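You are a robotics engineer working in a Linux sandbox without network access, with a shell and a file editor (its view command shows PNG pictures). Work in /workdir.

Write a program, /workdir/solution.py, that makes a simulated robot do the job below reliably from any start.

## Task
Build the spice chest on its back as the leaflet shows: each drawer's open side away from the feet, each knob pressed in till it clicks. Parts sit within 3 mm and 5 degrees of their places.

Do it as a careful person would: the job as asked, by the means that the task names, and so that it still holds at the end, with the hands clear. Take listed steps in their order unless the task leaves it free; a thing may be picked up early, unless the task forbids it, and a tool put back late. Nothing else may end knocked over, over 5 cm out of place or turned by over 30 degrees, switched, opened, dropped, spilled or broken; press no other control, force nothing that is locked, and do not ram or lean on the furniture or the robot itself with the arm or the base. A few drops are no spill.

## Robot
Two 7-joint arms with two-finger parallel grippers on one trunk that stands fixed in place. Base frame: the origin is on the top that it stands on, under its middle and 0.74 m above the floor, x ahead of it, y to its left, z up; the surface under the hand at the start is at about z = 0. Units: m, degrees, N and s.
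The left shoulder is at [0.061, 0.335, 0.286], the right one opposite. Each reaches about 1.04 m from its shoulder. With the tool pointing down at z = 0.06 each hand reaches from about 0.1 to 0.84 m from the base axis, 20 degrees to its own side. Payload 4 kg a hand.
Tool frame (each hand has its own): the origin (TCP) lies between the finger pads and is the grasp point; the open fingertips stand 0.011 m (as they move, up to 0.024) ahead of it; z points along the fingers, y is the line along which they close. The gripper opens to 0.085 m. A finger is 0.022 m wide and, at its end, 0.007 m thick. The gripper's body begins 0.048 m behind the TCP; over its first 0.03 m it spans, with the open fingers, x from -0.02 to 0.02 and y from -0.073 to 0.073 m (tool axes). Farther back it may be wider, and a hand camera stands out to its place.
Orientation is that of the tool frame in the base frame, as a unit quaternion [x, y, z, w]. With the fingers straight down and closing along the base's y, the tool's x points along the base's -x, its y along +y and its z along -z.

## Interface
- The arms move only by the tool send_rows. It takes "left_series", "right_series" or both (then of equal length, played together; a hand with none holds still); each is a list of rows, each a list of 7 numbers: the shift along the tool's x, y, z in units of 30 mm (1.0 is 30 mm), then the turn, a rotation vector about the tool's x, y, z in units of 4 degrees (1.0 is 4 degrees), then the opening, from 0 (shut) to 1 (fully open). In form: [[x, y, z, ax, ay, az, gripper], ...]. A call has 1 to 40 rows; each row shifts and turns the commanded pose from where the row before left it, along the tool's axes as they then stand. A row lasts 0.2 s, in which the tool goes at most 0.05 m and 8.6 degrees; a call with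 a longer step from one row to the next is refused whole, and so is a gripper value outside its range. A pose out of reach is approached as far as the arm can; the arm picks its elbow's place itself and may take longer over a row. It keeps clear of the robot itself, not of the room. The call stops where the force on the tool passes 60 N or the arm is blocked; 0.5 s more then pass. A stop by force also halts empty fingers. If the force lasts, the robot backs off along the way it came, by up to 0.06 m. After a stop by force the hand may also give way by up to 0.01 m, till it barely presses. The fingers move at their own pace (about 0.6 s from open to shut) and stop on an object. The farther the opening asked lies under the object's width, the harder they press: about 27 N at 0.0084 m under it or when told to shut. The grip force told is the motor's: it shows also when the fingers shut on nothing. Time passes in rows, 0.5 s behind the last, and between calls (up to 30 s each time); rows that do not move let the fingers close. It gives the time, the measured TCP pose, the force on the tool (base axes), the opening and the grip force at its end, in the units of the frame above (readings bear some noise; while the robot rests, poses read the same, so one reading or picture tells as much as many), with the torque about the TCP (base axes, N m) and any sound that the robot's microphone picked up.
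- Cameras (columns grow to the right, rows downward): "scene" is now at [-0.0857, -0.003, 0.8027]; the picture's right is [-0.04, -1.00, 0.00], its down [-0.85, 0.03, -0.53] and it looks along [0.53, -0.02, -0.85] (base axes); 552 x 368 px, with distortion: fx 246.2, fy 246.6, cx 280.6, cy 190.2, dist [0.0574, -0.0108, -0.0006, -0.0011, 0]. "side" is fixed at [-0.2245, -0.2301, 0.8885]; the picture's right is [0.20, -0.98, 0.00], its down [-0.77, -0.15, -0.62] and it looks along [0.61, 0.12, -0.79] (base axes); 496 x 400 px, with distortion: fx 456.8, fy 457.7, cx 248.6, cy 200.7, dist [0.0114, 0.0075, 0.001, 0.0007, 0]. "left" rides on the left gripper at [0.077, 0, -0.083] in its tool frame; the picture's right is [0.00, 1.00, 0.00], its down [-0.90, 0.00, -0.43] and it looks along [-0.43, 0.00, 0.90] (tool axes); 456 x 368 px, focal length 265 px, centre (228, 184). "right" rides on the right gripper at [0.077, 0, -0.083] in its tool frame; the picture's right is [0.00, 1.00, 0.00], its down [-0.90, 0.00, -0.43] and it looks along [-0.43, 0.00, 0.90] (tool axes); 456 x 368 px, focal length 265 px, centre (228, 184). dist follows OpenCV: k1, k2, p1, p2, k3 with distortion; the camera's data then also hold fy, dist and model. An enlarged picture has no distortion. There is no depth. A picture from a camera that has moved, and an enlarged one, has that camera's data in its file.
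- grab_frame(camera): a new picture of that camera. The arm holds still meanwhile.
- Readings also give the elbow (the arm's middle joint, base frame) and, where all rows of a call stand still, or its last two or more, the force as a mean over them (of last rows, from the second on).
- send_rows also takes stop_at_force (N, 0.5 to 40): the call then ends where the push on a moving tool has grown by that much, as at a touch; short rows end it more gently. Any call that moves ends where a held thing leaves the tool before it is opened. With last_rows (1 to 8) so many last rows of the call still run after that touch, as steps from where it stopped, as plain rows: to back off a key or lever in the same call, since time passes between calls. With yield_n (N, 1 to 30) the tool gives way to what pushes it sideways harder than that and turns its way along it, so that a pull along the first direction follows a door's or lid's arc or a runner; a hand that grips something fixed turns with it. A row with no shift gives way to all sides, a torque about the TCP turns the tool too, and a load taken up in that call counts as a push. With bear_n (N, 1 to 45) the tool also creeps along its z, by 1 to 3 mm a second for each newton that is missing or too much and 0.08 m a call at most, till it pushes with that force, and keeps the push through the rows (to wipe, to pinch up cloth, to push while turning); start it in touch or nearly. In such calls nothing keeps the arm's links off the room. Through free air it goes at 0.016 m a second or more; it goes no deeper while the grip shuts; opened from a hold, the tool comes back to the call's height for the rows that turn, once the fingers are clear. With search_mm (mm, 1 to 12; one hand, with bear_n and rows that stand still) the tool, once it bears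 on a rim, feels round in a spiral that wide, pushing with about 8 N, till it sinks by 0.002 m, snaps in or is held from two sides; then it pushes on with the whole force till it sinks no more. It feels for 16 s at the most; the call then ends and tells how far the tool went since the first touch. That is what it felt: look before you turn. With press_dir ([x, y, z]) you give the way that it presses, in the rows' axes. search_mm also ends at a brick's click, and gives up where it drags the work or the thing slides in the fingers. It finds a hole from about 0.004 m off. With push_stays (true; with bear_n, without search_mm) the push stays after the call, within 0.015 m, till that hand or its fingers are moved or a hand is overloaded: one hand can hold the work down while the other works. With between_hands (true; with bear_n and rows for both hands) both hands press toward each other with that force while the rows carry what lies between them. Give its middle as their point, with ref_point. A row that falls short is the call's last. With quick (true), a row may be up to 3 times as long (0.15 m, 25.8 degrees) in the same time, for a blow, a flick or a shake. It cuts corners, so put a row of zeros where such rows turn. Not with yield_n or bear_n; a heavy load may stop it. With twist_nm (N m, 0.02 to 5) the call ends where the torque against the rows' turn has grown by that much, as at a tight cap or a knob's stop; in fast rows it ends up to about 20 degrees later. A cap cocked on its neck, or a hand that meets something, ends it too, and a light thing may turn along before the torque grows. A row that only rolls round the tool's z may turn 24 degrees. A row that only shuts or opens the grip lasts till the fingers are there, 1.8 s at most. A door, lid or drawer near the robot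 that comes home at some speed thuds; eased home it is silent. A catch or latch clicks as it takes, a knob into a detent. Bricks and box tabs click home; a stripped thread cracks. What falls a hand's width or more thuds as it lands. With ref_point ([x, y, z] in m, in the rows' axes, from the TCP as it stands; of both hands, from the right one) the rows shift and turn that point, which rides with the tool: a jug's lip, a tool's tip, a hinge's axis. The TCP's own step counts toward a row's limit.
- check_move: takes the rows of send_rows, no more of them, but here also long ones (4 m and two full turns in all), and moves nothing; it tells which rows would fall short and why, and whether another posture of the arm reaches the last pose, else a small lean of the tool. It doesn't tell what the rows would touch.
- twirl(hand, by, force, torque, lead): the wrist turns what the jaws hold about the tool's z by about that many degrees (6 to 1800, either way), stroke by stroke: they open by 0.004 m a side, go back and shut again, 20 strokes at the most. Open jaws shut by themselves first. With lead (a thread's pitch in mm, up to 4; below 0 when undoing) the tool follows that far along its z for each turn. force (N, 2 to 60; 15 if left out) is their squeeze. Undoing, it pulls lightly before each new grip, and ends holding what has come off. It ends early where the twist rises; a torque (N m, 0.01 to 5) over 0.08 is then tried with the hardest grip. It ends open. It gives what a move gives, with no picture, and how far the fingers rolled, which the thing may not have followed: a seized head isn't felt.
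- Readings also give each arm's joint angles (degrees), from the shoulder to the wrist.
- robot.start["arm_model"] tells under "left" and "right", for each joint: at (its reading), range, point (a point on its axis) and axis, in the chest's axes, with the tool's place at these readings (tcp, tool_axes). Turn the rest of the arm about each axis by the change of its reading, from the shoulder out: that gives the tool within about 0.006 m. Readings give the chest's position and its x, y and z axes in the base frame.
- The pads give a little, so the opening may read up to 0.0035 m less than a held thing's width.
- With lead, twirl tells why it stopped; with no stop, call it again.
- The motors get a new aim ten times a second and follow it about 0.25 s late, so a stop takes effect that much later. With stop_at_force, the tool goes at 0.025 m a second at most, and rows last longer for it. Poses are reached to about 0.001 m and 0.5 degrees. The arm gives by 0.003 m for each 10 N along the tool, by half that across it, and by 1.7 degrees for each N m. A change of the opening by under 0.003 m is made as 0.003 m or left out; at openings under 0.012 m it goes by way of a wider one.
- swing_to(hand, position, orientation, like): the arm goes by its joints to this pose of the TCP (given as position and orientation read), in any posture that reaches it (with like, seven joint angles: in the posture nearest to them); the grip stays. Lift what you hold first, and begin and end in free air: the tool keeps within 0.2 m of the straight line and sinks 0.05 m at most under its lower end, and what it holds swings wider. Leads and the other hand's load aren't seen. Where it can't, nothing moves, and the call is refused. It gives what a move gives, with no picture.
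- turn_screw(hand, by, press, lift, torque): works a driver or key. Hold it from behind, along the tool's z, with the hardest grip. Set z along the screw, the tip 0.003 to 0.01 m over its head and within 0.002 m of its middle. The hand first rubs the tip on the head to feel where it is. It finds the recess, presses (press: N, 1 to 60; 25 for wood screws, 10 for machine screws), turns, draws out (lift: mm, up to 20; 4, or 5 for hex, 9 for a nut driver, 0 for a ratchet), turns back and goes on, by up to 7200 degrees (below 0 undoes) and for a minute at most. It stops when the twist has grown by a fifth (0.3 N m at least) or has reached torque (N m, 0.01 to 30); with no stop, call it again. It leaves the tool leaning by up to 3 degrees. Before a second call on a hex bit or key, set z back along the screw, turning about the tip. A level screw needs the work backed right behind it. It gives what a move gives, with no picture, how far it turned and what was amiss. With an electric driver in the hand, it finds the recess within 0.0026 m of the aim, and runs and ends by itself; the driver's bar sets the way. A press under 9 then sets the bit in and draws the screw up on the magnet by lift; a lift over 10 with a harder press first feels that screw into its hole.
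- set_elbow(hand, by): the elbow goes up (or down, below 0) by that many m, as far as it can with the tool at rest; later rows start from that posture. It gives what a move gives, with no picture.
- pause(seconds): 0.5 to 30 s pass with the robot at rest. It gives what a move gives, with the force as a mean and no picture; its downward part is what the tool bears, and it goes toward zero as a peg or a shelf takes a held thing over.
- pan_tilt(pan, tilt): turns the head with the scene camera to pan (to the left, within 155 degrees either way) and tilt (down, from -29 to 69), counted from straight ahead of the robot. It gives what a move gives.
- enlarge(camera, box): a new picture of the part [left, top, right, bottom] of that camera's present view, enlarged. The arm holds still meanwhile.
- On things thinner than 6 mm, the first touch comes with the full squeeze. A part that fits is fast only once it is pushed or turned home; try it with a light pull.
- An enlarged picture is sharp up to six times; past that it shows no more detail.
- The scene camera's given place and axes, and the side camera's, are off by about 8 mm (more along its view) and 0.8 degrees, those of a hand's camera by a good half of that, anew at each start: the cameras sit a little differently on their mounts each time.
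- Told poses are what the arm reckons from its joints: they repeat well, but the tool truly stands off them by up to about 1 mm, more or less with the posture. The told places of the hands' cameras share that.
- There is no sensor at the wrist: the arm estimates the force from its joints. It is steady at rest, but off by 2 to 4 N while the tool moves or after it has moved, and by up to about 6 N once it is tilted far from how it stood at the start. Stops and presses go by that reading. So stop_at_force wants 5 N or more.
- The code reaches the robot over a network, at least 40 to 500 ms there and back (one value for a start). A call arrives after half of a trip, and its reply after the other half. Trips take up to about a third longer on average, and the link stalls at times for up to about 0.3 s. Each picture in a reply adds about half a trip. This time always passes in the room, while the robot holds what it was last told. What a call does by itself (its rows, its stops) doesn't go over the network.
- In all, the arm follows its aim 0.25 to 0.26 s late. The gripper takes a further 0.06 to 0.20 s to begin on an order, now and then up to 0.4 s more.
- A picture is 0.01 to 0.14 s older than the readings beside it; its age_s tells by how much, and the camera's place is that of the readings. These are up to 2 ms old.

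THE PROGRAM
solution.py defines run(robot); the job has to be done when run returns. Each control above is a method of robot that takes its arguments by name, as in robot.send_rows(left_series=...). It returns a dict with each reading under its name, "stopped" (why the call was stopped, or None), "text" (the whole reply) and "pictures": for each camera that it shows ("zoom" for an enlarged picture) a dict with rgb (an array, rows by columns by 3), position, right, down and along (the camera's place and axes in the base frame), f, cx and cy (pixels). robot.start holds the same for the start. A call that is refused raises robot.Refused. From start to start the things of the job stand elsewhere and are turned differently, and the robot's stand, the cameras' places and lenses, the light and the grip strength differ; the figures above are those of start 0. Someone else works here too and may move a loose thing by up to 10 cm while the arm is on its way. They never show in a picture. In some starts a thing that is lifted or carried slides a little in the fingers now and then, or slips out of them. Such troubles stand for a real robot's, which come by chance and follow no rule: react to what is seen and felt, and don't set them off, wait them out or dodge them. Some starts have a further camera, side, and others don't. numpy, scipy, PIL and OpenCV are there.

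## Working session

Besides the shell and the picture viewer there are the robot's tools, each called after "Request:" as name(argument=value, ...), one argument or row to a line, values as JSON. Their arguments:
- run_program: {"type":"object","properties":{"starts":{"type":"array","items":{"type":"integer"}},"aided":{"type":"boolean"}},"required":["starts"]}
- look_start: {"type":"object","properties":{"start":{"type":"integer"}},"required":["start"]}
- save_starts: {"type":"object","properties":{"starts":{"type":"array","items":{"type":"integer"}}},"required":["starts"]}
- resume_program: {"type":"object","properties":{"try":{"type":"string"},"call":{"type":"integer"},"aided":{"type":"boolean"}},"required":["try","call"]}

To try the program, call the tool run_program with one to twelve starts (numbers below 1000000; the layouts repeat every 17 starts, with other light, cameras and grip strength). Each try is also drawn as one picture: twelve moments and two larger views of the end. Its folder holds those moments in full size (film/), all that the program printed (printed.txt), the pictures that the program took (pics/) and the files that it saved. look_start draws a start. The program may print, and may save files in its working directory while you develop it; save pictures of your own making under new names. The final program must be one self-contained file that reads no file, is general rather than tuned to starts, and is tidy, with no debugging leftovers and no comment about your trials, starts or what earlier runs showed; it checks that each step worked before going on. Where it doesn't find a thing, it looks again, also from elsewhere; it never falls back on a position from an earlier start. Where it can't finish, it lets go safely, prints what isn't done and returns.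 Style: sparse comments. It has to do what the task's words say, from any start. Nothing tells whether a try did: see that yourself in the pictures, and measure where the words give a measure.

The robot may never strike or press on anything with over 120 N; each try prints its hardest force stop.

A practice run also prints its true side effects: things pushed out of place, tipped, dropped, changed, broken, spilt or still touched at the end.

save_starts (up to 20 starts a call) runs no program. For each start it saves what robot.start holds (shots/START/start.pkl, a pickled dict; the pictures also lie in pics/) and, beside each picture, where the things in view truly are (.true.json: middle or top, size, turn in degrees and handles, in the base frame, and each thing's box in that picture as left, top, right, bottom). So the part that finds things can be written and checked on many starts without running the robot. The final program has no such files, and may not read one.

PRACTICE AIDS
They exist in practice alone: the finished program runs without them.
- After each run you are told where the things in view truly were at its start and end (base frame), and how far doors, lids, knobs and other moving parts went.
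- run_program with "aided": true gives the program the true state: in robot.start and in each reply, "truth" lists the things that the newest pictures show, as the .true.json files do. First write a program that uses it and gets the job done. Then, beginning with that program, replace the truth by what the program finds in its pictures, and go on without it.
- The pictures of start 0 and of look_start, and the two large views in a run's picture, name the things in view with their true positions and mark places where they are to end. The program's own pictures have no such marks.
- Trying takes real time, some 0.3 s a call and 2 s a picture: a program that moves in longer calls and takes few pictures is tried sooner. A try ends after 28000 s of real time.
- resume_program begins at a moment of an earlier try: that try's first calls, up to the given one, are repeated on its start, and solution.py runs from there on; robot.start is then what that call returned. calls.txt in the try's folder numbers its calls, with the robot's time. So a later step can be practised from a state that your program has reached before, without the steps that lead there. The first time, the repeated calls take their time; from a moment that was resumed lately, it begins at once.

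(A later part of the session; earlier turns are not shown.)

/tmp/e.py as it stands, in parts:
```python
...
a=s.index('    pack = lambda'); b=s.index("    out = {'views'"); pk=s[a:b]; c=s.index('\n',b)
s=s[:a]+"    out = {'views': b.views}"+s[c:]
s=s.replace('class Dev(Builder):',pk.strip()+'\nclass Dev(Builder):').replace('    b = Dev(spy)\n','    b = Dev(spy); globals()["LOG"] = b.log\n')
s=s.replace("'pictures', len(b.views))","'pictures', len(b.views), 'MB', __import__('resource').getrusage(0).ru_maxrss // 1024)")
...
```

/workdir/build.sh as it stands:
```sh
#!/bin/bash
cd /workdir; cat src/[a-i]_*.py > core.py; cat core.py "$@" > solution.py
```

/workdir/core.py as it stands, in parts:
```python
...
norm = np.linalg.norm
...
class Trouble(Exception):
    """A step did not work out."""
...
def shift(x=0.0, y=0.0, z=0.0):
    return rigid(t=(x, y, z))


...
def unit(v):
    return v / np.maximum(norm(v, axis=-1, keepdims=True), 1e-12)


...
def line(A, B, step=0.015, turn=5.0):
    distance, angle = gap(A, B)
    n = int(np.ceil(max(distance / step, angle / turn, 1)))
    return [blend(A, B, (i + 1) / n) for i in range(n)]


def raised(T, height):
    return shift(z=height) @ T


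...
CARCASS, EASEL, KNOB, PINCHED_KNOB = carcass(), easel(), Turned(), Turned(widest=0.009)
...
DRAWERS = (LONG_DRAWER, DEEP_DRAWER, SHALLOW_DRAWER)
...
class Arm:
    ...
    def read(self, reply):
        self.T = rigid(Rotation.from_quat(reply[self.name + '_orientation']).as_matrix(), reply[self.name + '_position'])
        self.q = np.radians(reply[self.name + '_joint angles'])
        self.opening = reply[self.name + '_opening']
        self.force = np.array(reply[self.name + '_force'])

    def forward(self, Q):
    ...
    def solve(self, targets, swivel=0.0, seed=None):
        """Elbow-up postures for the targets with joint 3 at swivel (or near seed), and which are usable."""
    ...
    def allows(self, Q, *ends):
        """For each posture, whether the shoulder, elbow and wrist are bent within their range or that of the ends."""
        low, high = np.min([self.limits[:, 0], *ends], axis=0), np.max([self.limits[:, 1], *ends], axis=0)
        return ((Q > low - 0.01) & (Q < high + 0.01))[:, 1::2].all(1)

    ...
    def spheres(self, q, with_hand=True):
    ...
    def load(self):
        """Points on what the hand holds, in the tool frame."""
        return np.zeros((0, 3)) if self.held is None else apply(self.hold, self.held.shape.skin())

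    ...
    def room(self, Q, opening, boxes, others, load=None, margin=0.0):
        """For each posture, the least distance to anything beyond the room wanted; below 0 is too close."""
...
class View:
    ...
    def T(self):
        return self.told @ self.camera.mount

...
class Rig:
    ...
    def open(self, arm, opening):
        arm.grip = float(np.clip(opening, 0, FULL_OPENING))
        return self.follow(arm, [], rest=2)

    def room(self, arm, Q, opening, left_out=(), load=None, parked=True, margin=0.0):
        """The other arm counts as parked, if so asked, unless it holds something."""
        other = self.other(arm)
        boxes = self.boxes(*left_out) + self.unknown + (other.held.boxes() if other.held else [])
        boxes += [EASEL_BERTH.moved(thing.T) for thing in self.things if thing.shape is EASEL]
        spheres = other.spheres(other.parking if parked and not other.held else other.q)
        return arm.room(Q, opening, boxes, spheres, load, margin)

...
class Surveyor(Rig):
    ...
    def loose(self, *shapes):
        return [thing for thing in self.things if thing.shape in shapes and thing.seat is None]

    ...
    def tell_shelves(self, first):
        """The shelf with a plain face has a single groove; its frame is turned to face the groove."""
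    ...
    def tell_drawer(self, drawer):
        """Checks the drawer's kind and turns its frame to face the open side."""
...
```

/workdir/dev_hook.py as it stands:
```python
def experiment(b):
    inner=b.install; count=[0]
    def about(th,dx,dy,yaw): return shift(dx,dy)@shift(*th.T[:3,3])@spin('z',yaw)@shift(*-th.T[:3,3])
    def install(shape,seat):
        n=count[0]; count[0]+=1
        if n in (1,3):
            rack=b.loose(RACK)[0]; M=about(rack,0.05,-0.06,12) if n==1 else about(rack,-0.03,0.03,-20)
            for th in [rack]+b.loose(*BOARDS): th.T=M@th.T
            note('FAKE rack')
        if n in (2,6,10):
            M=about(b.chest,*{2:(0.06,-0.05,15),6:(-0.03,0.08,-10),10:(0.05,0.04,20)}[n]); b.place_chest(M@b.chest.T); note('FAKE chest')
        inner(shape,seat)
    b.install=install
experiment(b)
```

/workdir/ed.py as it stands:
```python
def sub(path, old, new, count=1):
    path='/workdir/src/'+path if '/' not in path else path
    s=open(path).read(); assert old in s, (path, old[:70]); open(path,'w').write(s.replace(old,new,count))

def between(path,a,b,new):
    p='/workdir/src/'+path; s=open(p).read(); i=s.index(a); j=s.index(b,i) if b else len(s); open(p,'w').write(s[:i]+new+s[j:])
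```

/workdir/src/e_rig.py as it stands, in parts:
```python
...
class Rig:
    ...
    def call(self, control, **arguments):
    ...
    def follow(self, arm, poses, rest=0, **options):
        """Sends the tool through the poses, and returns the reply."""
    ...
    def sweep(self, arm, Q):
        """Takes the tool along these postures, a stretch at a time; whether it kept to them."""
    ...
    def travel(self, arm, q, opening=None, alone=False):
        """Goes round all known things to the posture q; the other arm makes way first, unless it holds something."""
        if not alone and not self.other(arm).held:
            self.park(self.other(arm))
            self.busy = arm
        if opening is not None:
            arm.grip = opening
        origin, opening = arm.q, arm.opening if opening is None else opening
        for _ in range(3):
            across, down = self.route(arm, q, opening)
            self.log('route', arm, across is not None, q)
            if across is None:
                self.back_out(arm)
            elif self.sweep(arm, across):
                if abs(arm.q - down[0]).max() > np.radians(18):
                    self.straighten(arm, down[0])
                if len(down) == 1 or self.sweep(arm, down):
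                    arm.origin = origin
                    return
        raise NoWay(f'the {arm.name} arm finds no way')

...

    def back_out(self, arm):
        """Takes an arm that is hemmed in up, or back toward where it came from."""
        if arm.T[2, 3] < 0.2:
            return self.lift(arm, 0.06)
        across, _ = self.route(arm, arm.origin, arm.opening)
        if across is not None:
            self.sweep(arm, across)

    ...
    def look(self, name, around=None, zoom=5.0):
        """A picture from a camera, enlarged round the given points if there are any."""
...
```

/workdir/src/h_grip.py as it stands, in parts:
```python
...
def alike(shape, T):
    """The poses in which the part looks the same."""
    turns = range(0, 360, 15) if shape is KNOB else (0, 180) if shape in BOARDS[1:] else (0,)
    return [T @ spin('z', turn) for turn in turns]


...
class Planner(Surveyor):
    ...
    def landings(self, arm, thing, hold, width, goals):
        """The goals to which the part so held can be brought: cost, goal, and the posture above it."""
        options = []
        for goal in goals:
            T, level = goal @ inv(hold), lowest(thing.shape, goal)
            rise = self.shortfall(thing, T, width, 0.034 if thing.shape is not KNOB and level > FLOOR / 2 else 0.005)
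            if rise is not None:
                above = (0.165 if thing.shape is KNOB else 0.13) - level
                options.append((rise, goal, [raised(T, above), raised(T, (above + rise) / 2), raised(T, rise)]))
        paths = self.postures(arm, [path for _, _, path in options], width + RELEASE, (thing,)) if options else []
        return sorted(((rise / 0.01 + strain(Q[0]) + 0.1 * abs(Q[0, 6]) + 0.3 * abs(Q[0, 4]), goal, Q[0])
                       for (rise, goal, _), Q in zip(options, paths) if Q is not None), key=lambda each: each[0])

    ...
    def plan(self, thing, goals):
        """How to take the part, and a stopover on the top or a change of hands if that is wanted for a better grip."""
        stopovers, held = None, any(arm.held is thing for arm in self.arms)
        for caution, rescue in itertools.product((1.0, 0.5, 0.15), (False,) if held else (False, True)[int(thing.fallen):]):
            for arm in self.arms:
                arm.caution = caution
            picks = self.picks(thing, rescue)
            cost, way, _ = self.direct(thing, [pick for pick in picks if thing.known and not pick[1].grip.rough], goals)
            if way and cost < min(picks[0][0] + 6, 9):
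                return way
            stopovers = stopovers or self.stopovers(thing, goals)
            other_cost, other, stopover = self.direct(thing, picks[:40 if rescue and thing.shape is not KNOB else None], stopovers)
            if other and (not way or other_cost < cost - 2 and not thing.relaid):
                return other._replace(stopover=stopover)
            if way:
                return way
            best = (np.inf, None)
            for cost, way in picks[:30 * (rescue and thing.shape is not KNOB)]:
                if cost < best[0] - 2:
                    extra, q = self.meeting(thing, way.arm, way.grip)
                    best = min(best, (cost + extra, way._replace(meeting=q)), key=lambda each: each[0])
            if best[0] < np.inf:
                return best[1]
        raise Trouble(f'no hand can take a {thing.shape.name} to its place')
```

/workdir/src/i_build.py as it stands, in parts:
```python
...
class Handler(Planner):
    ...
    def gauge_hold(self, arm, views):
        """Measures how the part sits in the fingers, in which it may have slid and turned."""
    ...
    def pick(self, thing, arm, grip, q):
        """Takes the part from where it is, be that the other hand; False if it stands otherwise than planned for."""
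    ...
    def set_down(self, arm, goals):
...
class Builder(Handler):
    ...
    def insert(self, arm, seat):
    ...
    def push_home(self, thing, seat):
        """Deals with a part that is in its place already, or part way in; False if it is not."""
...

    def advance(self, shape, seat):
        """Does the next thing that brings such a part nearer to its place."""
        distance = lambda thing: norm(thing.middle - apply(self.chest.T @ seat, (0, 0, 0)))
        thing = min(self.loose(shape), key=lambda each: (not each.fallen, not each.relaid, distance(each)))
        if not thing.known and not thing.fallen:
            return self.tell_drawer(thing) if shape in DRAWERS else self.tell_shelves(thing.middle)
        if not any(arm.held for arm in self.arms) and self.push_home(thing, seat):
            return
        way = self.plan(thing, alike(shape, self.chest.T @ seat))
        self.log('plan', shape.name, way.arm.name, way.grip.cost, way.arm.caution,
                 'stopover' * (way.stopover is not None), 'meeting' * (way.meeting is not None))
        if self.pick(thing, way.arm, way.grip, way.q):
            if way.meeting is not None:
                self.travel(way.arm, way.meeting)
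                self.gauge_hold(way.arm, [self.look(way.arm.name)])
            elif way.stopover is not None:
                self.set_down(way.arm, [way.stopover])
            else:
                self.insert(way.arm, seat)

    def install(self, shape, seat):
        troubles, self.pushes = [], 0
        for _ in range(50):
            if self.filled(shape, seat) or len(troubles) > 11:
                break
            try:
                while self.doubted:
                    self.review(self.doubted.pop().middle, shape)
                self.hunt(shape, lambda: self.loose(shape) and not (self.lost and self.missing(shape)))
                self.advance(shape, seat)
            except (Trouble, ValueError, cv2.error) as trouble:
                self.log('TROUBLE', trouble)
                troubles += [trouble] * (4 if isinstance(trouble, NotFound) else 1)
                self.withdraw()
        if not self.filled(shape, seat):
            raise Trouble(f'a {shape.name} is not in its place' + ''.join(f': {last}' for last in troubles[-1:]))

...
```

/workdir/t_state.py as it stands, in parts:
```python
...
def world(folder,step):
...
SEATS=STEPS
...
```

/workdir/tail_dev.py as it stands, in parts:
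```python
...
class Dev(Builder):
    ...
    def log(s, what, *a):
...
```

```bash
cd /workdir; cat br.sh; grep -v -E "\] (near|hold|chest|down|grip|hole|mouth) |force on the tool changed" runs/038_start50/log.txt | cut -c1-200 | tail -n 150
```

```text
#!/bin/bash
# br.sh folder: only the notable lines
python3 - "$@" <<'P'
import sys,re
for f in sys.argv[1:]:
    L=open(f'/workdir/runs/{f}/log.txt').read().split('\n'); print('==',f); pecks=0; out=[]
    for l in L:
        m=re.match(r'\[(\d+) (\d+)s\] (\w+) ?(.*)',l)
        if not m:
            if l.strip() and not l.startswith(('  call','calib')) and not re.match(r' *[~^]',l): print(l[:170])
            elif re.search('thud|pop|blocked|60 N|REFUSED|fell short',l): print(l[:120])
            continue
        n,t,w,r=m.groups(); nums=[float(x) for x in re.findall(r'-?\d+\.?\d*(?:e-?\d+)?',r)]
        show=w=='block' and nums[0]<.75 and int(n)>58 or w in('TROUBLE','review','seek','route','swept') or w=='plan' and ('stopover' in r or 'meeting' in r or ' 1.0 ' not in r+' ' )
        show|= w=='hold' and (nums[1]<.62 or max(map(abs,nums[2:5]))>3.5) or w=='chest' and nums[0]<.7 or w=='home' and (nums[0]<.65 or max(map(abs,nums[1:4]))>1.7) or w=='sight' and (nums[0]<.6 or nums[1]>.1 or max(map(abs,nums[2:4]))>4) or w=='hole' and nums[0]<.8 or w=='retrace' and ('False' in r or nums[0]<.5) or w=='thumb' and 'snap' not in r
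        if w=='step': step=r; pecks=0
        if w=='near': last=r
        if w=='down': pecks+=1
        if w=='step' or w=='done': pass
        if w=='down' and 'step' in dir():
            z=nums[0]
            if '[' not in r.split(' [')[0] and len(nums)==4 and z>(-4.2 if int(step)>8 else -5.4): show=True
        if show: print(f'{n}/{step if "step" in dir() else ""}',w,r[:150])
    print('last',[l for l in L if l.startswith('[')][-1][:80])
P
[303 725s] block 0.9 [228.77 497.64   8.96]
[303 725s] seek narrow divider ([311.0, 451.0, 46.0], -93, 0) 0.8657 0.0 3.5714
[303 725s] seek knob ([344.0, 328.0, 110.0], 6, 124) 0.4733
[303 725s] seek knob ([384.0, 331.0, 17.0], -166, 27) 0.3039
[303 725s] seek knob ([318.0, 316.0, 99.0], 13, 63) 0.3531
[303 725s] seek knob ([352.0, 324.0, 106.0], -178, 121) 0.4259
[303 725s] seek knob ([256.0, 317.0, 100.0], -74, 67) 0.365
[303 725s] seek knob ([299.0, 320.0, 113.0], -98, 122) 0.4255
[303 725s] seek knob ([127.0, 486.0, 9.0], 73, 78) 0.9166
[303 725s] seek knob ([213.0, 326.0, 12.0], 117, 51) 0.4734
[303 725s] plan narrow divider left 0.0 1.0  
[309 758s] sight 0.959 0.0 [-0.13  0.19 -0.03 -0.01  0.   -0.02]
[336 812s] home 0.6087 [ 0.    0.24 -0.64 -0.01  0.    0.  ]
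[336 812s] step 4
[345 840s] hollow long drawer -1 0.8688 0.0102
[345 840s] plan long drawer right 0.0 1.0  
[355 873s] sight 0.9341 0.0 [ 1.7  -0.61 -0.04 -0.    0.   -0.2 ]
[380 915s] home 0.8171 [ 0.48  0.13  0.38 -0.05  0.24 -0.15]
[380 915s] step 5
[387 933s] hollow deep drawer 1 0.9186 0.6851
[387 933s] plan deep drawer right 0.0 1.0  
[394 953s] sight 1.0 0.0 [ 0.16 -1.35 -0.05  0.01  0.01 -0.14]
[413 989s] home 0.907 [ 0.21  0.   -1.37  0.    0.37  0.  ]
[413 989s] step 6
FAKE chest
[415 993s] hollow deep drawer 1 0.8837 0.0171
[415 993s] plan deep drawer right 0.0 1.0  
[419 1001s] sight 0.9433 0.0 [-0.61 -0.69  0.01 -0.01 -0.01  0.01]
[428 1018s] TROUBLE the carcass is not where it was
[433 1031s] set down [0.   0.4  0.09] [-1.4  1.8 -0.5]
[458 1093s] review [0.26 0.31 0.05] deep drawer
[458 1093s] retrace rack 0.8063 True
[458 1093s] retrace carcass 0.6979 True
[458 1093s] block 0.8391 [227.97 496.48   8.92]
[458 1093s] seek knob ([358.0, 283.0, 85.0], 82, 170) 0.128
[458 1093s] seek knob ([311.0, 187.0, 92.0], 83, 168) 0.1575
[458 1093s] seek knob ([356.0, 252.0, 76.0], -148, 82) 0.1855
[458 1093s] seek knob ([358.0, 193.0, 77.0], -151, 46) 0.261
[458 1093s] seek knob ([353.0, 269.0, 84.0], -11, 41) 0.2494
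[458 1093s] seek knob ([311.0, 194.0, 94.0], 43, 4) 0.2321
[458 1093s] seek knob ([362.0, 298.0, 77.0], 17, 26) 0.2915
[458 1093s] seek knob ([351.0, 253.0, 63.0], 33, 154) 0.1935
[458 1093s] plan deep drawer left 0.0 1.0  
[461 1114s] sight 0.8613 0.0 [-0.97 -1.23 -0.07 -0.    0.    0.06]
[482 1149s] home 0.9 [-0.15  0.92 -1.73 -0.03 -0.43  0.1 ]
[482 1149s] step 7
[487 1162s] hollow shallow drawer 1 0.9639 0.6903
[487 1162s] plan shallow drawer left 0.0 1.0  
[493 1177s] sight 1.0 0.0 [ 0.01  0.05  0.05  0.03 -0.01  0.12]
[511 1212s] home 0.8085 [-0.25  0.25 -1.03 -0.01 -0.11 -0.  ]
[511 1212s] step 8
[515 1222s] hollow shallow drawer 1 0.9217 0.5484
[515 1222s] plan shallow drawer left 0.0 1.0  
[522 1242s] sight 0.88 0.0 [-0.03 -0.16 -0.    0.   -0.01 -0.07]
  call 528 send_rows heard: thud stopped in row 15 (left hand): the held thing left the tool
[528 1256s] TROUBLE a shallow drawer slipped out of the left hand
[544 1289s] review [ 0.42 -0.02  0.18] shallow drawer
[544 1289s] retrace carcass 0.8666 True
[544 1289s] block 0.0 None
[544 1289s] seek shallow drawer ([507.0, -87.0, 18.0], -83, 90) 0.9209 0.0134 5.0
[544 1289s] plan shallow drawer left 5.2815 1.0 stopover 
[549 1315s] sight 1.0 0.0938 [ 0.18  0.61  0.32 -0.11 -0.05  0.23]
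[560 1343s] set down [-0.4   0.4  -0.94] [-3.9 -1.2  2.3]
[563 1347s] swept left [ 0.08 44.62] [  88.   68.    9.   70.   33.  105. -150.] [ 34.  16.   0. 112. -18.  53. -82.] left hand out of reach, approached as far as the arm can: row 3 (row 3: the arm wo
[564 1348s] swept left [ 0.08 54.07] [  88.   69.    9.   70.   33.  105. -150.] [ 34.  16.   0. 112. -18.  53. -82.] left hand out of reach, approached as far as the arm can: row 1 (row 1: the arm wo
[565 1350s] swept left [ 0.09 50.04] [  88.   69.    9.   70.   33.  105. -150.] [ 34.  16.   0. 112. -18.  53. -82.] left hand out of reach, approached as far as the arm can: row 1 (row 1: the arm wo
[566 1351s] swept left [ 0.08 43.6 ] [  88.   69.    9.   70.   33.  105. -150.] [ 34.  19.   0. 108. -17.  58. -69.] left hand out of reach, approached as far as the arm can: row 1 (row 1: the arm wo
[567 1352s] swept left [ 0.08 43.6 ] [  88.   69.    9.   70.   33.  105. -150.] [ 34.  19.   0. 108. -17.  58. -69.] left hand out of reach, approached as far as the arm can: row 1 (row 1: the arm wo
[568 1353s] swept left [ 0.08 43.6 ] [  88.   69.    9.   70.   33.  105. -150.] [ 34.  19.   0. 108. -17.  58. -69.] left hand out of reach, approached as far as the arm can: row 1 (row 1: the arm wo
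[569 1354s] swept left [ 0.06 38.92] [  88.   69.    9.   70.   33.  105. -150.] [  45.   18.    0.  111.   -6.   49. -102.] left hand out of reach, approached as far as the arm can: row 1 (row 1: the
[570 1356s] swept left [ 0.06 38.92] [  88.   69.    9.   70.   33.  105. -150.] [  45.   18.    0.  111.   -6.   49. -102.] left hand out of reach, approached as far as the arm can: row 1 (row 1: the
[571 1357s] swept left [ 0.06 38.92] [  88.   69.    9.   70.   33.  105. -150.] [  45.   18.    0.  111.   -6.   49. -102.] left hand out of reach, approached as far as the arm can: row 1 (row 1: the
[572 1358s] swept left [ 0.05 54.21] [  88.   69.    9.   70.   33.  105. -150.] [66. 27.  0. 99. 13. 63. 47.] left hand out of reach, approached as far as the arm can: row 1 (row 1: the arm would mee
[573 1359s] swept left [ 0.05 54.21] [  88.   69.    9.   70.   33.  105. -150.] [66. 27.  0. 99. 13. 63. 47.] left hand out of reach, approached as far as the arm can: row 1 (row 1: the arm would mee
[574 1360s] swept left [ 0.05 54.21] [  88.   69.    9.   70.   33.  105. -150.] [66. 27.  0. 99. 13. 63. 47.] left hand out of reach, approached as far as the arm can: row 1 (row 1: the arm would mee
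[575 1362s] swept left [ 0.08 36.48] [  88.   69.    9.   70.   33.  105. -150.] [  76.   57.    0.   61.   19.   99. -154.] left hand out of reach, approached as far as the arm can: row 1 (row 1: the
[576 1363s] swept left [ 0.08 36.48] [  88.   69.    9.   70.   33.  105. -150.] [  76.   57.    0.   61.   19.   99. -154.] left hand out of reach, approached as far as the arm can: row 1 (row 1: the
[577 1364s] swept left [ 0.08 36.48] [  88.   69.    9.   70.   33.  105. -150.] [  76.   57.    0.   61.   19.   99. -154.] left hand out of reach, approached as far as the arm can: row 1 (row 1: the
[578 1366s] swept left [ 0.08 36.5 ] [  88.   69.    9.   70.   33.  105. -150.] [  88.   46.    0.   87.   30.   80. -147.] left hand out of reach, approached as far as the arm can: row 1 (row 1: the
[579 1367s] swept left [ 0.08 36.5 ] [  88.   69.    9.   70.   33.  105. -150.] [  88.   46.    0.   87.   30.   80. -147.] left hand out of reach, approached as far as the arm can: row 1 (row 1: the
[580 1368s] swept left [ 0.08 36.5 ] [  88.   69.    9.   70.   33.  105. -150.] [  88.   46.    0.   87.   30.   80. -147.] left hand out of reach, approached as far as the arm can: row 1 (row 1: the
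[581 1369s] swept left [ 0.12 60.16] [  88.   69.    9.   70.   33.  105. -150.] [ 14.  20.   1. 112. -36.  63. -52.] left hand out of reach, approached as far as the arm can: row 1 (row 1: the arm wo
[582 1370s] swept left [ 0.12 60.16] [  88.   69.    9.   70.   33.  105. -150.] [ 14.  20.   1. 112. -36.  63. -52.] left hand out of reach, approached as far as the arm can: row 1 (row 1: the arm wo
[583 1372s] swept left [ 0.12 60.16] [  88.   69.    9.   70.   33.  105. -150.] [ 14.  20.   1. 112. -36.  63. -52.] left hand out of reach, approached as far as the arm can: row 1 (row 1: the arm wo
[584 1373s] swept left [ 0.1  56.45] [  88.   69.    9.   70.   33.  105. -150.] [ 17.  26.   1. 102. -30.  71. -47.] left hand out of reach, approached as far as the arm can: row 1 (row 1: the arm wo
[585 1374s] swept left [ 0.1  56.45] [  88.   69.    9.   70.   33.  105. -150.] [ 17.  26.   1. 102. -30.  71. -47.] left hand out of reach, approached as far as the arm can: row 1 (row 1: the arm wo
[586 1375s] swept left [ 0.1  56.45] [  88.   69.    9.   70.   33.  105. -150.] [ 17.  26.   1. 102. -30.  71. -47.] left hand out of reach, approached as far as the arm can: row 1 (row 1: the arm wo
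[587 1376s] swept left [ 0.09 56.53] [  88.   69.    9.   70.   33.  105. -150.] [ 24.  17.   1. 114. -28.  55. -66.] left hand out of reach, approached as far as the arm can: row 1 (row 1: the arm wo
[588 1378s] swept left [ 0.09 56.53] [  88.   69.    9.   70.   33.  105. -150.] [ 24.  17.   1. 114. -28.  55. -66.] left hand out of reach, approached as far as the arm can: row 1 (row 1: the arm wo
[589 1379s] swept left [ 0.09 56.53] [  88.   69.    9.   70.   33.  105. -150.] [ 24.  17.   1. 114. -28.  55. -66.] left hand out of reach, approached as far as the arm can: row 1 (row 1: the arm wo
[590 1380s] swept left [ 0.06 47.73] [  88.   69.    9.   70.   33.  105. -150.] [77. 39. -0. 82. 21. 84. 35.] left hand out of reach, approached as far as the arm can: row 1 (row 1: the arm would mee
[591 1382s] swept left [ 0.06 47.73] [  88.   69.    9.   70.   33.  105. -150.] [77. 39. -0. 82. 21. 84. 35.] left hand out of reach, approached as far as the arm can: row 1 (row 1: the arm would mee
[592 1383s] swept left [ 0.06 47.73] [  88.   69.    9.   70.   33.  105. -150.] [77. 39. -0. 82. 21. 84. 35.] left hand out of reach, approached as far as the arm can: row 1 (row 1: the arm would mee
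[593 1384s] swept left [ 0.05 79.85] [  88.   69.    9.   70.   33.  105. -150.] [72. 44. -0. 73. 17. 91. 29.] left hand out of reach, approached as far as the arm can: row 1 (row 1: the arm would mee
[594 1385s] swept left [ 0.05 79.85] [  88.   69.    9.   70.   33.  105. -150.] [72. 44. -0. 73. 17. 91. 29.] left hand out of reach, approached as far as the arm can: row 1 (row 1: the arm would mee
[595 1387s] swept left [ 0.05 79.85] [  88.   69.    9.   70.   33.  105. -150.] [72. 44. -0. 73. 17. 91. 29.] left hand out of reach, approached as far as the arm can: row 1 (row 1: the arm would mee
[596 1388s] swept left [ 0.06 59.23] [  88.   69.    9.   70.   33.  105. -150.] [82. 34. -0. 92. 26. 76. 41.] left hand out of reach, approached as far as the arm can: row 1 (row 1: the arm would mee
[597 1389s] swept left [ 0.06 59.23] [  88.   69.    9.   70.   33.  105. -150.] [82. 34. -0. 92. 26. 76. 41.] left hand out of reach, approached as far as the arm can: row 1 (row 1: the arm would mee
[598 1390s] swept left [ 0.06 59.23] [  88.   69.    9.   70.   33.  105. -150.] [82. 34. -0. 92. 26. 76. 41.] left hand out of reach, approached as far as the arm can: row 1 (row 1: the arm would mee
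[598 1390s] TROUBLE the open side of a shallow drawer is not to be seen
[602 1399s] hollow shallow drawer 1 0.9337 0.0083
[602 1399s] plan shallow drawer left 0.0 1.0  
[608 1417s] sight 0.8537 0.0 [-0.13 -0.31 -0.07 -0.01  0.02  0.03]
[628 1454s] home 0.9157 [-0.32 -0.07 -2.26  0.   -0.53  0.03]
[628 1454s] step 9
[628 1454s] plan knob right 4.0 1.0 stopover 
[640 1493s] sight 0.9624 0.0 [-0.12  0.83 -0.31 -1.11  0.62 -0.32]
[650 1518s] set down [-0.2  -0.   -0.92] [-1.5  1.9  1.8]
[652 1521s] plan knob left 0.0 1.0  
[664 1555s] sight 0.9795 0.0 [ 0.5   0.21 -3.7   0.32  0.87  0.06]
  call 668 send_rows stopped in row 4 (left hand): the held thing left the tool
[668 1563s] TROUBLE a knob slipped out of the left hand
[692 1625s] review [ 0.49 -0.07  0.05] knob
[692 1625s] block 0.0 None
[692 1625s] seek knob ([491.0, -66.0, 9.0], -47, 74) 0.8611
[692 1625s] plan knob left 6.2856 1.0 stopover 
[700 1650s] sight 1.0 0.0 [ 0.11 -2.53 -1.31  0.74 -1.97 -0.  ]
[712 1680s] set down [-0.42 -0.51 -1.11] [-3.9 -1.   5.1]
[714 1683s] plan knob right 0.4 1.0  
[725 1715s] sight 1.0 0.0 [-0.73 -7.61  0.32  6.57  0.26  1.4 ]
[725 1715s] plan knob right 0.8 1.0  
[729 1722s] sight 1.0 0.0 [ 0.01  0.04 -0.09 -0.    0.03  0.01]
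  call 751 send_rows heard: snap
[751 1763s] thumb [ 0.35  1.22 -0.5 ] [-2.1 -4.  13.4] snap
[753 1766s] step 10
FAKE chest
[753 1766s] TROUBLE no hand can take a knob to its place
[754 1780s] TROUBLE no hand can take a knob to its place
[754 1780s] TROUBLE no hand can take a knob to its place
[754 1780s] TROUBLE no hand can take a knob to its place
[754 1780s] TROUBLE no hand can take a knob to its place
[754 1780s] TROUBLE no hand can take a knob to its place
[754 1780s] TROUBLE no hand can take a knob to its place
[754 1780s] TROUBLE no hand can take a knob to its place
[754 1780s] TROUBLE no hand can take a knob to its place
[754 1780s] TROUBLE no hand can take a knob to its place
[754 1780s] TROUBLE no hand can take a knob to its place
[754 1780s] TROUBLE no hand can take a knob to its place
Traceback (most recent call last):
  File "solution.py", line 2520, in run
    b.finish(int(step))
    ~~~~~~~~^^^^^^^^^^^
  File "solution.py", line 2465, in finish
    s.log('step', n); s.install(shape, seat)
                      ~~~~~~~~~^^^^^^^^^^^^^
  File "<string>", line 12, in install
  File "solution.py", line 2422, in install
    raise Trouble(f'a {shape.name} is not in its place' + ''.join(f': {last}' for last in troubles[-1:]))
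<run_path>.Trouble: a knob is not in its place: no hand can take a knob to its place
calibration [array([-3.03,  1.24,  1.53, -0.34, -0.04,  0.14]), array([ 0.88, -1.1 ,  0.14, -0.1 ,  0.07,  0.15]), array([ 1.45,  3.37, -2.07, -0.57,  0.09, -0.82])]
```

```bash
cd /workdir; grep -E "^\[(56[0-4]|59[89]|60[0-2]) " runs/038_start50/log.txt | cut -c1-420; grep -v -E "\] (near|hold|chest|down|grip|hole|mouth) |force on the tool changed|seek knob" runs/038_start50/log.txt | cut -c1-200 | head -n 70
```

```text
[560 1343s] set down [-0.4   0.4  -0.94] [-3.9 -1.2  2.3]
[563 1347s] swept left [ 0.08 44.62] [  88.   68.    9.   70.   33.  105. -150.] [ 34.  16.   0. 112. -18.  53. -82.] left hand out of reach, approached as far as the arm can: row 3 (row 3: the arm would meet the other arm; short by 0.013 m and 0.0 degrees)
[564 1348s] swept left [ 0.08 54.07] [  88.   69.    9.   70.   33.  105. -150.] [ 34.  16.   0. 112. -18.  53. -82.] left hand out of reach, approached as far as the arm can: row 1 (row 1: the arm would meet the other arm; short by 0.025 m and 0.0 degrees)
[598 1390s] swept left [ 0.06 59.23] [  88.   69.    9.   70.   33.  105. -150.] [82. 34. -0. 92. 26. 76. 41.] left hand out of reach, approached as far as the arm can: row 1 (row 1: the arm would meet the other arm; short by 0.025 m and 0.0 degrees)
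[598 1390s] TROUBLE the open side of a shallow drawer is not to be seen
[602 1399s] hollow shallow drawer 1 0.9337 0.0083
[602 1399s] plan shallow drawer left 0.0 1.0  
[78 186s] step 0
[78 186s] plan single groove shelf left 0.0 1.0  
[82 194s] sight 0.6686 0.0 [ 0.16  0.13 -0.01  0.    0.   -0.03]
[110 249s] home 0.6633 [-0.23  0.51  0.59 -0.05 -0.34  0.  ]
[110 249s] step 1
FAKE rack
[110 249s] plan double groove shelf left 0.0 1.0  
[118 273s] sight 0.2899 0.875 [ 3.98  4.7  -0.   -0.    0.    3.88]
[118 273s] TROUBLE a double groove shelf is not where it was
[133 301s] review [0.45 0.44 0.05] double groove shelf
[133 301s] retrace rack 0.6598 True
[133 301s] retrace carcass 0.8834 True
[133 301s] retrace wide divider 0.7852 True
[133 301s] retrace narrow divider 0.7895 True
[133 301s] block 0.8854 [228.15 497.27   8.88]
[133 301s] seek double groove shelf ([397.0, 491.0, 46.0], -93, 0) 0.7676 0.0 3.5147
[133 301s] plan double groove shelf left 0.0 1.0  
[136 333s] sight 0.6272 0.0 [-0.62  0.84 -0.03  0.    0.    0.3 ]
[177 412s] home 0.8555 [ 0.86 -0.76  0.25  0.04 -0.18 -0.25]
[177 412s] step 2
FAKE chest
[177 412s] plan wide divider left 0.0 1.0  
[185 437s] sight 0.9565 0.0 [ 0.34 -0.11 -0.01  0.01  0.01 -0.11]
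[198 469s] TROUBLE the carcass is not where it was
[214 519s] set down [-0.52  0.04 -1.99] [ 1.5 -2.3  3.4]
[235 573s] review [0.36 0.18 0.05] wide divider
[235 573s] retrace carcass 0.949 True
[235 573s] retrace deep drawer 0.8973 True
[235 573s] block 0.0 None
[235 573s] plan wide divider left 0.0 1.0  
[241 602s] sight 0.9197 0.0 [-0.75 -0.01 -0.04 -0.01 -0.    1.65]
[279 669s] home 0.9574 [ 0.    0.63 -0.6  -0.03 -0.06  0.  ]
[279 669s] step 3
FAKE rack
[279 669s] plan narrow divider left 0.0 1.0  
[287 690s] sight 0.418 0.999 [ 4.23 -3.35  0.    0.01  0.01 -4.69]
[287 690s] TROUBLE a narrow divider is not where it was
[303 725s] review [0.27 0.5  0.05] narrow divider
[303 725s] retrace rack 0.599 True
[303 725s] block 0.9 [228.77 497.64   8.96]
[303 725s] seek narrow divider ([311.0, 451.0, 46.0], -93, 0) 0.8657 0.0 3.5714
[303 725s] plan narrow divider left 0.0 1.0  
[309 758s] sight 0.959 0.0 [-0.13  0.19 -0.03 -0.01  0.   -0.02]
[336 812s] home 0.6087 [ 0.    0.24 -0.64 -0.01  0.    0.  ]
[336 812s] step 4
[345 840s] hollow long drawer -1 0.8688 0.0102
[345 840s] plan long drawer right 0.0 1.0  
[355 873s] sight 0.9341 0.0 [ 1.7  -0.61 -0.04 -0.    0.   -0.2 ]
[380 915s] home 0.8171 [ 0.48  0.13  0.38 -0.05  0.24 -0.15]
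[380 915s] step 5
[387 933s] hollow deep drawer 1 0.9186 0.6851
[387 933s] plan deep drawer right 0.0 1.0  
[394 953s] sight 1.0 0.0 [ 0.16 -1.35 -0.05  0.01  0.01 -0.14]
[413 989s] home 0.907 [ 0.21  0.   -1.37  0.    0.37  0.  ]
[413 989s] step 6
FAKE chest
[415 993s] hollow deep drawer 1 0.8837 0.0171
[415 993s] plan deep drawer right 0.0 1.0  
[419 1001s] sight 0.9433 0.0 [-0.61 -0.69  0.01 -0.01 -0.01  0.01]
[428 1018s] TROUBLE the carcass is not where it was
[433 1031s] set down [0.   0.4  0.09] [-1.4  1.8 -0.5]
[458 1093s] review [0.26 0.31 0.05] deep drawer
[458 1093s] retrace rack 0.8063 True
[458 1093s] retrace carcass 0.6979 True
[458 1093s] block 0.8391 [227.97 496.48   8.92]
[458 1093s] plan deep drawer left 0.0 1.0  
[461 1114s] sight 0.8613 0.0 [-0.97 -1.23 -0.07 -0.    0.    0.06]
[482 1149s] home 0.9 [-0.15  0.92 -1.73 -0.03 -0.43  0.1 ]
[482 1149s] step 7
[487 1162s] hollow shallow drawer 1 0.9639 0.6903
```

```bash
cd /workdir; grep -h "swept" runs/0[23]*/log.txt | sed -e 's/.*\] left hand/left hand/; s/.*\] right hand/right hand/' | sed -E 's/[0-9]+/N/g' | cut -c1-200 | sort | uniq -c | sort -rn | head -20; for d in runs/0[23]*; do n=$(grep -c swept $d/log.txt 2>/dev/null); [ "${n:-0}" -gt 0 ] && echo $d $n; done
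```

```text
     77 right hand out of reach, approached as far as the arm can: row N (row N: the arm would meet the robot's body; short by N.N m and N.N degrees)
     39 left hand out of reach, approached as far as the arm can: row N (row N: the arm would meet the other arm; short by N.N m and N.N degrees)
      1 left hand out of reach, approached as far as the arm can: row N (row N: the arm would meet the robot's body; short by N.N m and N.N degrees)
      1 left hand out of reach, approached as far as the arm can: row N (row N: joint N, N at its end (N is at the shoulder); short by N.N m and N.N degrees)
      1 [N Ns] swept <<run_path>.Arm object at NxNfNfNdNcfN> (np.floatN(N.N), np.floatN(N.N)) [-N.N   N.N  N.    N.N  N.    N.N  N.  ] clock: N.N
      1 [N Ns] swept <<run_path>.Arm object at NxNfNfNdN> (np.floatN(N.N), np.floatN(N.N)) [-N.N   N.N  N.    N.N  N.    N.N  N.  ] clock: N.N
      1 [N Ns] swept <<run_path>.Arm object at NxNfNfNdN> (np.floatN(N.N), np.floatN(N.N)) [ N.N  N.N  N.N  N.N -N.N  N.N  N.N] clock: N.N
      1 [N Ns] swept <<run_path>.Arm object at NxNfNfNdN> (np.floatN(N.N), np.floatN(N.N)) [ N.N  N.N  N.    N.N -N.N  N.N -N.N ] clock: N.N
      1 [N Ns] swept <<run_path>.Arm object at NxNfNfNdN> (np.floatN(N.N), np.floatN(N.N)) [ N.N  N.N  N.    N.N -N.N  N.N  N.N] clock: N.N
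      1 [N Ns] swept <<run_path>.Arm object at NxNfNfNdN> (np.floatN(N.N), np.floatN(N.N)) [ N.N  N.N  N.    N.N  N.    N.N  -N.N] clock: N.N
      1 [N Ns] swept <<run_path>.Arm object at NxNfNfNdN> (np.floatN(N.N), np.floatN(N.N)) [ N.N  N.N  N.    N.N  -N.    N.N -N.N] clock: N.N
      1 [N Ns] swept <<run_path>.Arm object at NxNfNfNdN> (np.floatN(N.N), np.floatN(N.N)) [ N.N   N.N -N.N  N.N -N.N   N.N -N.N] clock: N.N
runs/023_start2 8
runs/025_start16 1
runs/028_start36 3
runs/028_start37 78
runs/038_start50 36
```

```bash
cd /workdir; cat t_state.py; cat t_escape.py | head -40; sed -n 518,526p runs/038_start50/calls.txt
```

```text
from vv import *
from mock import Mock
np.set_printoptions(suppress=True,precision=2,linewidth=200)
def world(folder,step):
    start=int(folder.split('start')[1]); m=Mock(start%17); s=Builder(m)
    st=pickle.loads(pickle.load(open(f'runs/{folder}/states.pkl','rb'))[step])
    for nm,dd in st['things']:
        t=Thing(SH[nm],dd['T']); t.__dict__.update(dd); s.things.append(t)
    s.easel,s.chest=s.things[:2]; s.ground=st['ground']; s.log=lambda *a:None
    for arm in s.arms:
        a=m.arms[arm.name]; a.q=arm.parking.copy(); a.T=a.forward(a.q[None])[0][0]
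    s.call('pause'); s.unknown=[]
    for arm in s.arms: arm.aim=arm.T
    return m,s
SEATS=STEPS
if __name__=='__main__':
    m,s=world(sys.argv[1],int(sys.argv[2])); shape,seat=SEATS[int(sys.argv[2])]
    print([(t.shape.name[:6],t.middle*1000) for t in s.things if t.seat is None])
    th=min(s.loose(shape),key=lambda t:norm(t.middle-s.chest.middle)); goals=alike(shape,s.chest.T@seat)
    s.busy=s.arms[0]
    way=s.plan(th,goals); arm,g,q=way[:3]; print(arm.name,g.cost,np.degrees(q),th.middle)
    s.travel(arm,q,g.opening); T=th.T@g.T; s.move(arm,T); s.open(arm,g.width); arm.held,arm.hold=th,g.hold; s.move(arm,raised(T,lift_of(th)))
    print(np.degrees(arm.q),arm.T[:3,3],arm.T[:3,2])
    room=lambda Q,margin=0.0: s.room(arm,Q,arm.opening,load=arm.load(),parked=False,margin=margin)
    print([(len(Q),h[-1].round(2)) for Q,h in s.exits(arm,arm.q,room)], room(arm.q[None]))
    L=s.landings(arm,th,g.hold,g.width,goals); print([(round(c,2),np.degrees(q).round()) for c,_,q in L[:4]])
    for c,_,q in L[:4]:
        t0=time.time(); print(s.route(arm,q,arm.opening)[0] is not None,time.time()-t0)
from t_state import *
m,s=world(sys.argv[1],9); rng=np.random.default_rng(int(sys.argv[2])); print(np.degrees(s.arms[0].limits).round().tolist())
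bad=0;n=0;t0=time.time()
while n<int(sys.argv[3]):
    arm=s.arms[rng.integers(2)]
    T=shift(rng.uniform(0.0,.5),rng.uniform(-.6,.6),rng.uniform(.06,.45))@facing(rng.uniform(0,360),rng.uniform(-50,50))
    Q,ok=arm.solve([T],np.radians(rng.uniform(-60,60)))
    if not ok[0]: continue
    r=s.room(arm,Q,0.02)[0]
    if not -0.005<r<0.03: continue
    n+=1; arm.q,arm.T,arm.opening=Q[0],T,0.02; t1=time.time()
    ac,dn=s.route(arm,arm.parking,0.02)
    if ac is None: bad+=1; print('fail',arm.name,T[:3,3],T[:3,2],np.degrees(Q[0]).round(),round(r,3),round(time.time()-t1,1))
    arm.q=arm.parking
print(bad,n,time.time()-t0)
518 1233.7 s send_rows
519 1237.2 s send_rows
520 1240.5 s swing_to
521 1241.6 s send_rows
522 1241.9 s enlarge
523 1243.6 s send_rows
524 1244.9 s send_rows
525 1247.5 s send_rows
526 1249.7 s send_rows
```

```bash
cd /workdir; cat > t_tmp.py <<'E'
from t_state import *
m,s=world('038_start50',8); L,R=s.arms
q=np.radians([88,69,9,70,33,105,-150]); T,piv,_=L.forward(q[None]); print(T[0,:3,3],T[0,:3,2],'pivots',piv[0].round(3))
print('right pivots',R.forward(R.q[None])[1][0].round(3), np.degrees(R.q))
A=L.spheres(q); B=R.spheres(R.q)
d=norm(A[:,None,:3]-B[:,:3],axis=2)-A[:,3:]-B[:,3]
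i,j=np.unravel_index(d.argmin(),d.shape); print(d.min(),i,len(L.column),A[i],j,B[j])
print(s.room(L,q[None],0.05,parked=False))
E
OPENBLAS_NUM_THREADS=1 python3 t_tmp.py; sed -n 596,606p runs/038_start50/calls.txt; ls runs/038_start50/film
```

```text
[ 0.28 -0.01  0.12] [ 0.5   0.83 -0.26] pivots [[ 0.06  0.33  0.16]
 [ 0.07  0.33  0.29]
 [ 0.08  0.13  0.36]
 [ 0.08 -0.06  0.44]
 [ 0.11 -0.2   0.28]
 [ 0.13 -0.27  0.2 ]
 [ 0.21 -0.13  0.16]]
right pivots [[ 0.06 -0.33  0.16]
 [ 0.06 -0.33  0.29]
 [ 0.05 -0.35  0.5 ]
 [ 0.06 -0.36  0.7 ]
 [ 0.1  -0.57  0.69]
 [ 0.12 -0.67  0.68]
 [ 0.12 -0.67  0.51]] [-80.2    4.36   0.    90.38   0.    85.26   0.2 ]
-0.015206180208188265 57 11 [ 0.13 -0.26  0.2   0.06] 6 [ 0.06 -0.33  0.2   0.05]
[-0.02]
596 1388.1 s send_rows
597 1389.3 s send_rows
598 1390.5 s send_rows
599 1392.9 s send_rows
600 1395.9 s send_rows
601 1398.7 s send_rows
602 1399.0 s enlarge
603 1404.0 s send_rows
604 1408.2 s send_rows
605 1412.4 s send_rows
606 1416.3 s swing_to
00_0s.png
01_56s.png
02_98s.png
03_161s.png
04_262s.png
05_436s.png
06_602s.png
07_830s.png
08_1024s.png
09_1263s.png
10_1481s.png
11_1780s.png
```

```bash
cd /workdir; cat > /tmp/e2.py <<'E'
from ed import *
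f='src/e_rig.py'
sub(f,"""            elif self.sweep(arm, across):
                if abs""","""            elif not self.sweep(arm, across):
                self.ease(arm)
            else:
                if abs""")
sub(f,"""    def back_out(self, arm):""","""    def ease(self, arm):
        \"\"\"Takes the hand a little way to where the arm has most room.\"\"\"
        ways = unit(np.array(list(itertools.product((0, -1, 1), repeat=3)), float))
        Q, free = arm.solve([shift(*way * step) @ arm.T for way in ways for step in (0.01, 0.025, 0.04)], seed=arm.q)
        room = np.where(free & arm.allows(Q, arm.q), self.room(arm, Q, arm.opening, load=arm.load(), parked=False), -1)
        best = np.minimum(room, 0.05).reshape(-1, 3).sum(1).argmax()
        self.follow(arm, line(arm.aim, shift(*0.04 * ways[best]) @ arm.T), rest=1)

    def back_out(self, arm):""")
f='src/h_grip.py'
sub(f,"""                options.append((rise, goal, [raised(T, above), raised(T, (above + rise) / 2), raised(T, rise)]))
""","""                path = [raised(T, above), raised(T, (above + rise) / 2), raised(T, rise)]
                options.append((rise, goal, path + [path[-1] @ shift(z=-0.04)]))
""")
sub(f,"""                return best[1]
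        raise Trouble(f'no hand can take a {thing.shape.name} to its place')
""","""                return best[1]
""")
f='src/i_build.py'
between(f,"    def advance(","    def install(",'''    def carry_out(self, thing, way, seat):
        self.log('plan', thing.shape.name, way.arm.name, way.grip.cost, way.arm.caution,
                 'stopover' * (way.stopover is not None), 'meeting' * (way.meeting is not None))
        if self.pick(thing, way.arm, way.grip, way.q):
            if way.meeting is not None:
                self.travel(way.arm, way.meeting)
                self.gauge_hold(way.arm, [self.look(way.arm.name)])
            elif way.stopover is not None:
                self.set_down(way.arm, [way.stopover])
            else:
                self.insert(way.arm, seat)

    def advance(self, shape, seat):
        """Does the next thing that brings such a part nearer to its place."""
        T, busy = self.chest.T @ seat, any(arm.held for arm in self.arms)
        for thing in sorted(self.loose(shape), key=lambda each: (not each.fallen, not each.relaid, norm(each.middle - T[:3, 3]))):
            if not thing.known and not thing.fallen:
                return self.tell_drawer(thing) if shape in DRAWERS else self.tell_shelves(thing.middle)
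            if not busy and self.push_home(thing, seat):
                return
            way = self.plan(thing, alike(shape, T))
            if way:
                return self.carry_out(thing, way, seat)
            if busy:
                break
        self.doubted += self.loose(shape)[:1] + [self.chest]
        raise Trouble(f'no hand can take a {shape.name} to its place')

''')
E
PYTHONPATH=. python3 /tmp/e2.py; ./build.sh tail_dev.py; cat > t_tmp.py <<'E'
from t_state import *
m,s=world('038_start50',8); L,R=s.arms
q=np.radians([88,69,9,70,33,105,-150]); a=m.arms['left']; a.q=q; a.T=a.forward(q[None])[0][0]; s.call('pause'); L.aim=L.T
print(s.room(L,L.q[None],0.05,parked=False),L.T[:3,3]); s.ease(L); print(s.room(L,L.q[None],0.05,parked=False),L.T[:3,3])
E
OPENBLAS_NUM_THREADS=1 python3 t_tmp.py; cat t_feas2.py
```

```text
[-0.02] [ 0.28 -0.01  0.12]
[0.01] [0.31 0.02 0.12]
from t_state import *
rng=np.random.default_rng(int(sys.argv[1]))
for folder in sys.argv[2:]:
    m,s=world(folder,9); ks=s.loose(KNOB); P=np.array([k.middle[:2] for k in ks]); out=[]
    for k in ks: s.things.remove(k)
    n=0
    while n<14:
        p=P[rng.integers(len(P))]+rng.normal(size=2)*0.05; th=Thing(KNOB,lying(*p,rng.uniform(0,360)))
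        X=apply(th.T,KNOB.skin(.005)); ds=[(min(b.distance(X).min() for b in t.boxes()),t.shape.name) for t in s.things]+[(norm((X-a.base)[:,:2],axis=1).min()-.05,'col') for a in s.arms]
        ds.sort()
        if ds[0][0]<0 or ds[0][0]>.03 or p[0]<.07: continue
        n+=1; s.things.append(th)
        try:
            w=s.plan(th,alike(KNOB,s.chest.T@SEATS[11][1]))
        except Trouble: out.append(f'FAIL{(th.middle[:2]*1000).round()} {[(round(float(d)*1000),nm[:5]) for d,nm in ds[:2]]}')
        s.things.pop()
    print(folder,*out,flush=True)Traceback (most recent call last):
  File "/tmp/e2.py", line 27, in <module>
    between(f,"    def advance(","    def install(",'''    def carry_out(self, thing, way, seat):
    ~~~~~~~^^^^^^^^^^^^^^^^^^^^^^^^^^^^^^^^^^^^^^^^^^^^^^^^^^^^^^^^^^^^^^^^^^^^^^^^^^^^^^^^^^^^^^
            self.log('plan', thing.shape.name, way.arm.name, way.grip.cost, way.arm.caution,
            ^^^^^^^^^^^^^^^^^^^^^^^^^^^^^^^^^^^^^^^^^^^^^^^^^^^^^^^^^^^^^^^^^^^^^^^^^^^^^^^^
    ...<25 lines>...
    
    
    ''')
    ^^^^
  File "/workdir/ed.py", line 6, in between
    p='/workdir/src/'+path; s=open(p).read(); i=s.index(a); j=s.index(b,i) if b else len(s); open(p,'w').write(s[:i]+new+s[j:])
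                              ~~~~^^^
FileNotFoundError: [Errno 2] No such file or directory: '/workdir/src/src/i_build.py'
```

```bash
cd /workdir; cat ed.py; python3 - <<'E'
s=open('/tmp/e2.py').read()
s="from ed import *\n"+s[s.index("f='src/i_build.py'"):].replace("f='src/i_build.py'","f='i_build.py'")
open('/tmp/e3.py','w').write(s)
E
PYTHONPATH=. python3 /tmp/e3.py; ./build.sh tail_dev.py; grep -n "path\[-1\] @\|def ease\|def carry_out\|def work_free\|def lower" src/*.py
sed -i 's/        try:\n            w=s.plan/XX/' t_feas2.py; python3 - <<'E'
s=open('/workdir/t_feas2.py').read()
s=s.replace("""        try:
            w=s.plan(th,alike(KNOB,s.chest.T@SEATS[11][1]))
        except Trouble: out""","""        if not s.plan(th,alike(KNOB,s.chest.T@SEATS[11][1])): out""")
open('/workdir/t_feas2.py','w').write(s)
E
export OPENBLAS_NUM_THREADS=1; (timeout 500 python3 t_feas2.py 1 035_start44 035_start45 035_start46 035_start47 & timeout 500 python3 t_feas2.py 2 035_start48 035_start50 035_start51 035_start52; wait)
```

```text
def sub(path, old, new, count=1):
    path='/workdir/src/'+path if '/' not in path else path
    s=open(path).read(); assert old in s, (path, old[:70]); open(path,'w').write(s.replace(old,new,count))

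def between(path,a,b,new):
    p='/workdir/src/'+path; s=open(p).read(); i=s.index(a); j=s.index(b,i) if b else len(s); open(p,'w').write(s[:i]+new+s[j:])
src/b_shapes.py:162:def easel():
src/e_rig.py:232:    def ease(self, arm):
src/h_grip.py:170:                options.append((rise, goal, path + [path[-1] @ shift(z=-0.04)]))
src/i_build.py:103:    def work_free(self, arm):
src/i_build.py:210:    def lower(self, arm, home, side):
src/i_build.py:364:    def carry_out(self, thing, way, seat):
035_start44
035_start48 FAIL[162. 338.] [(6, 'carca'), (32, 'col')]
035_start45
035_start50
035_start46 FAIL[115. 264.] [(2, 'carca'), (11, 'singl')]
035_start51
035_start47
035_start52
```

```bash
cd /workdir; rm -f dev_hook.py dev_last; ./build.sh tail_dev.py
```

```text
(no output)
```

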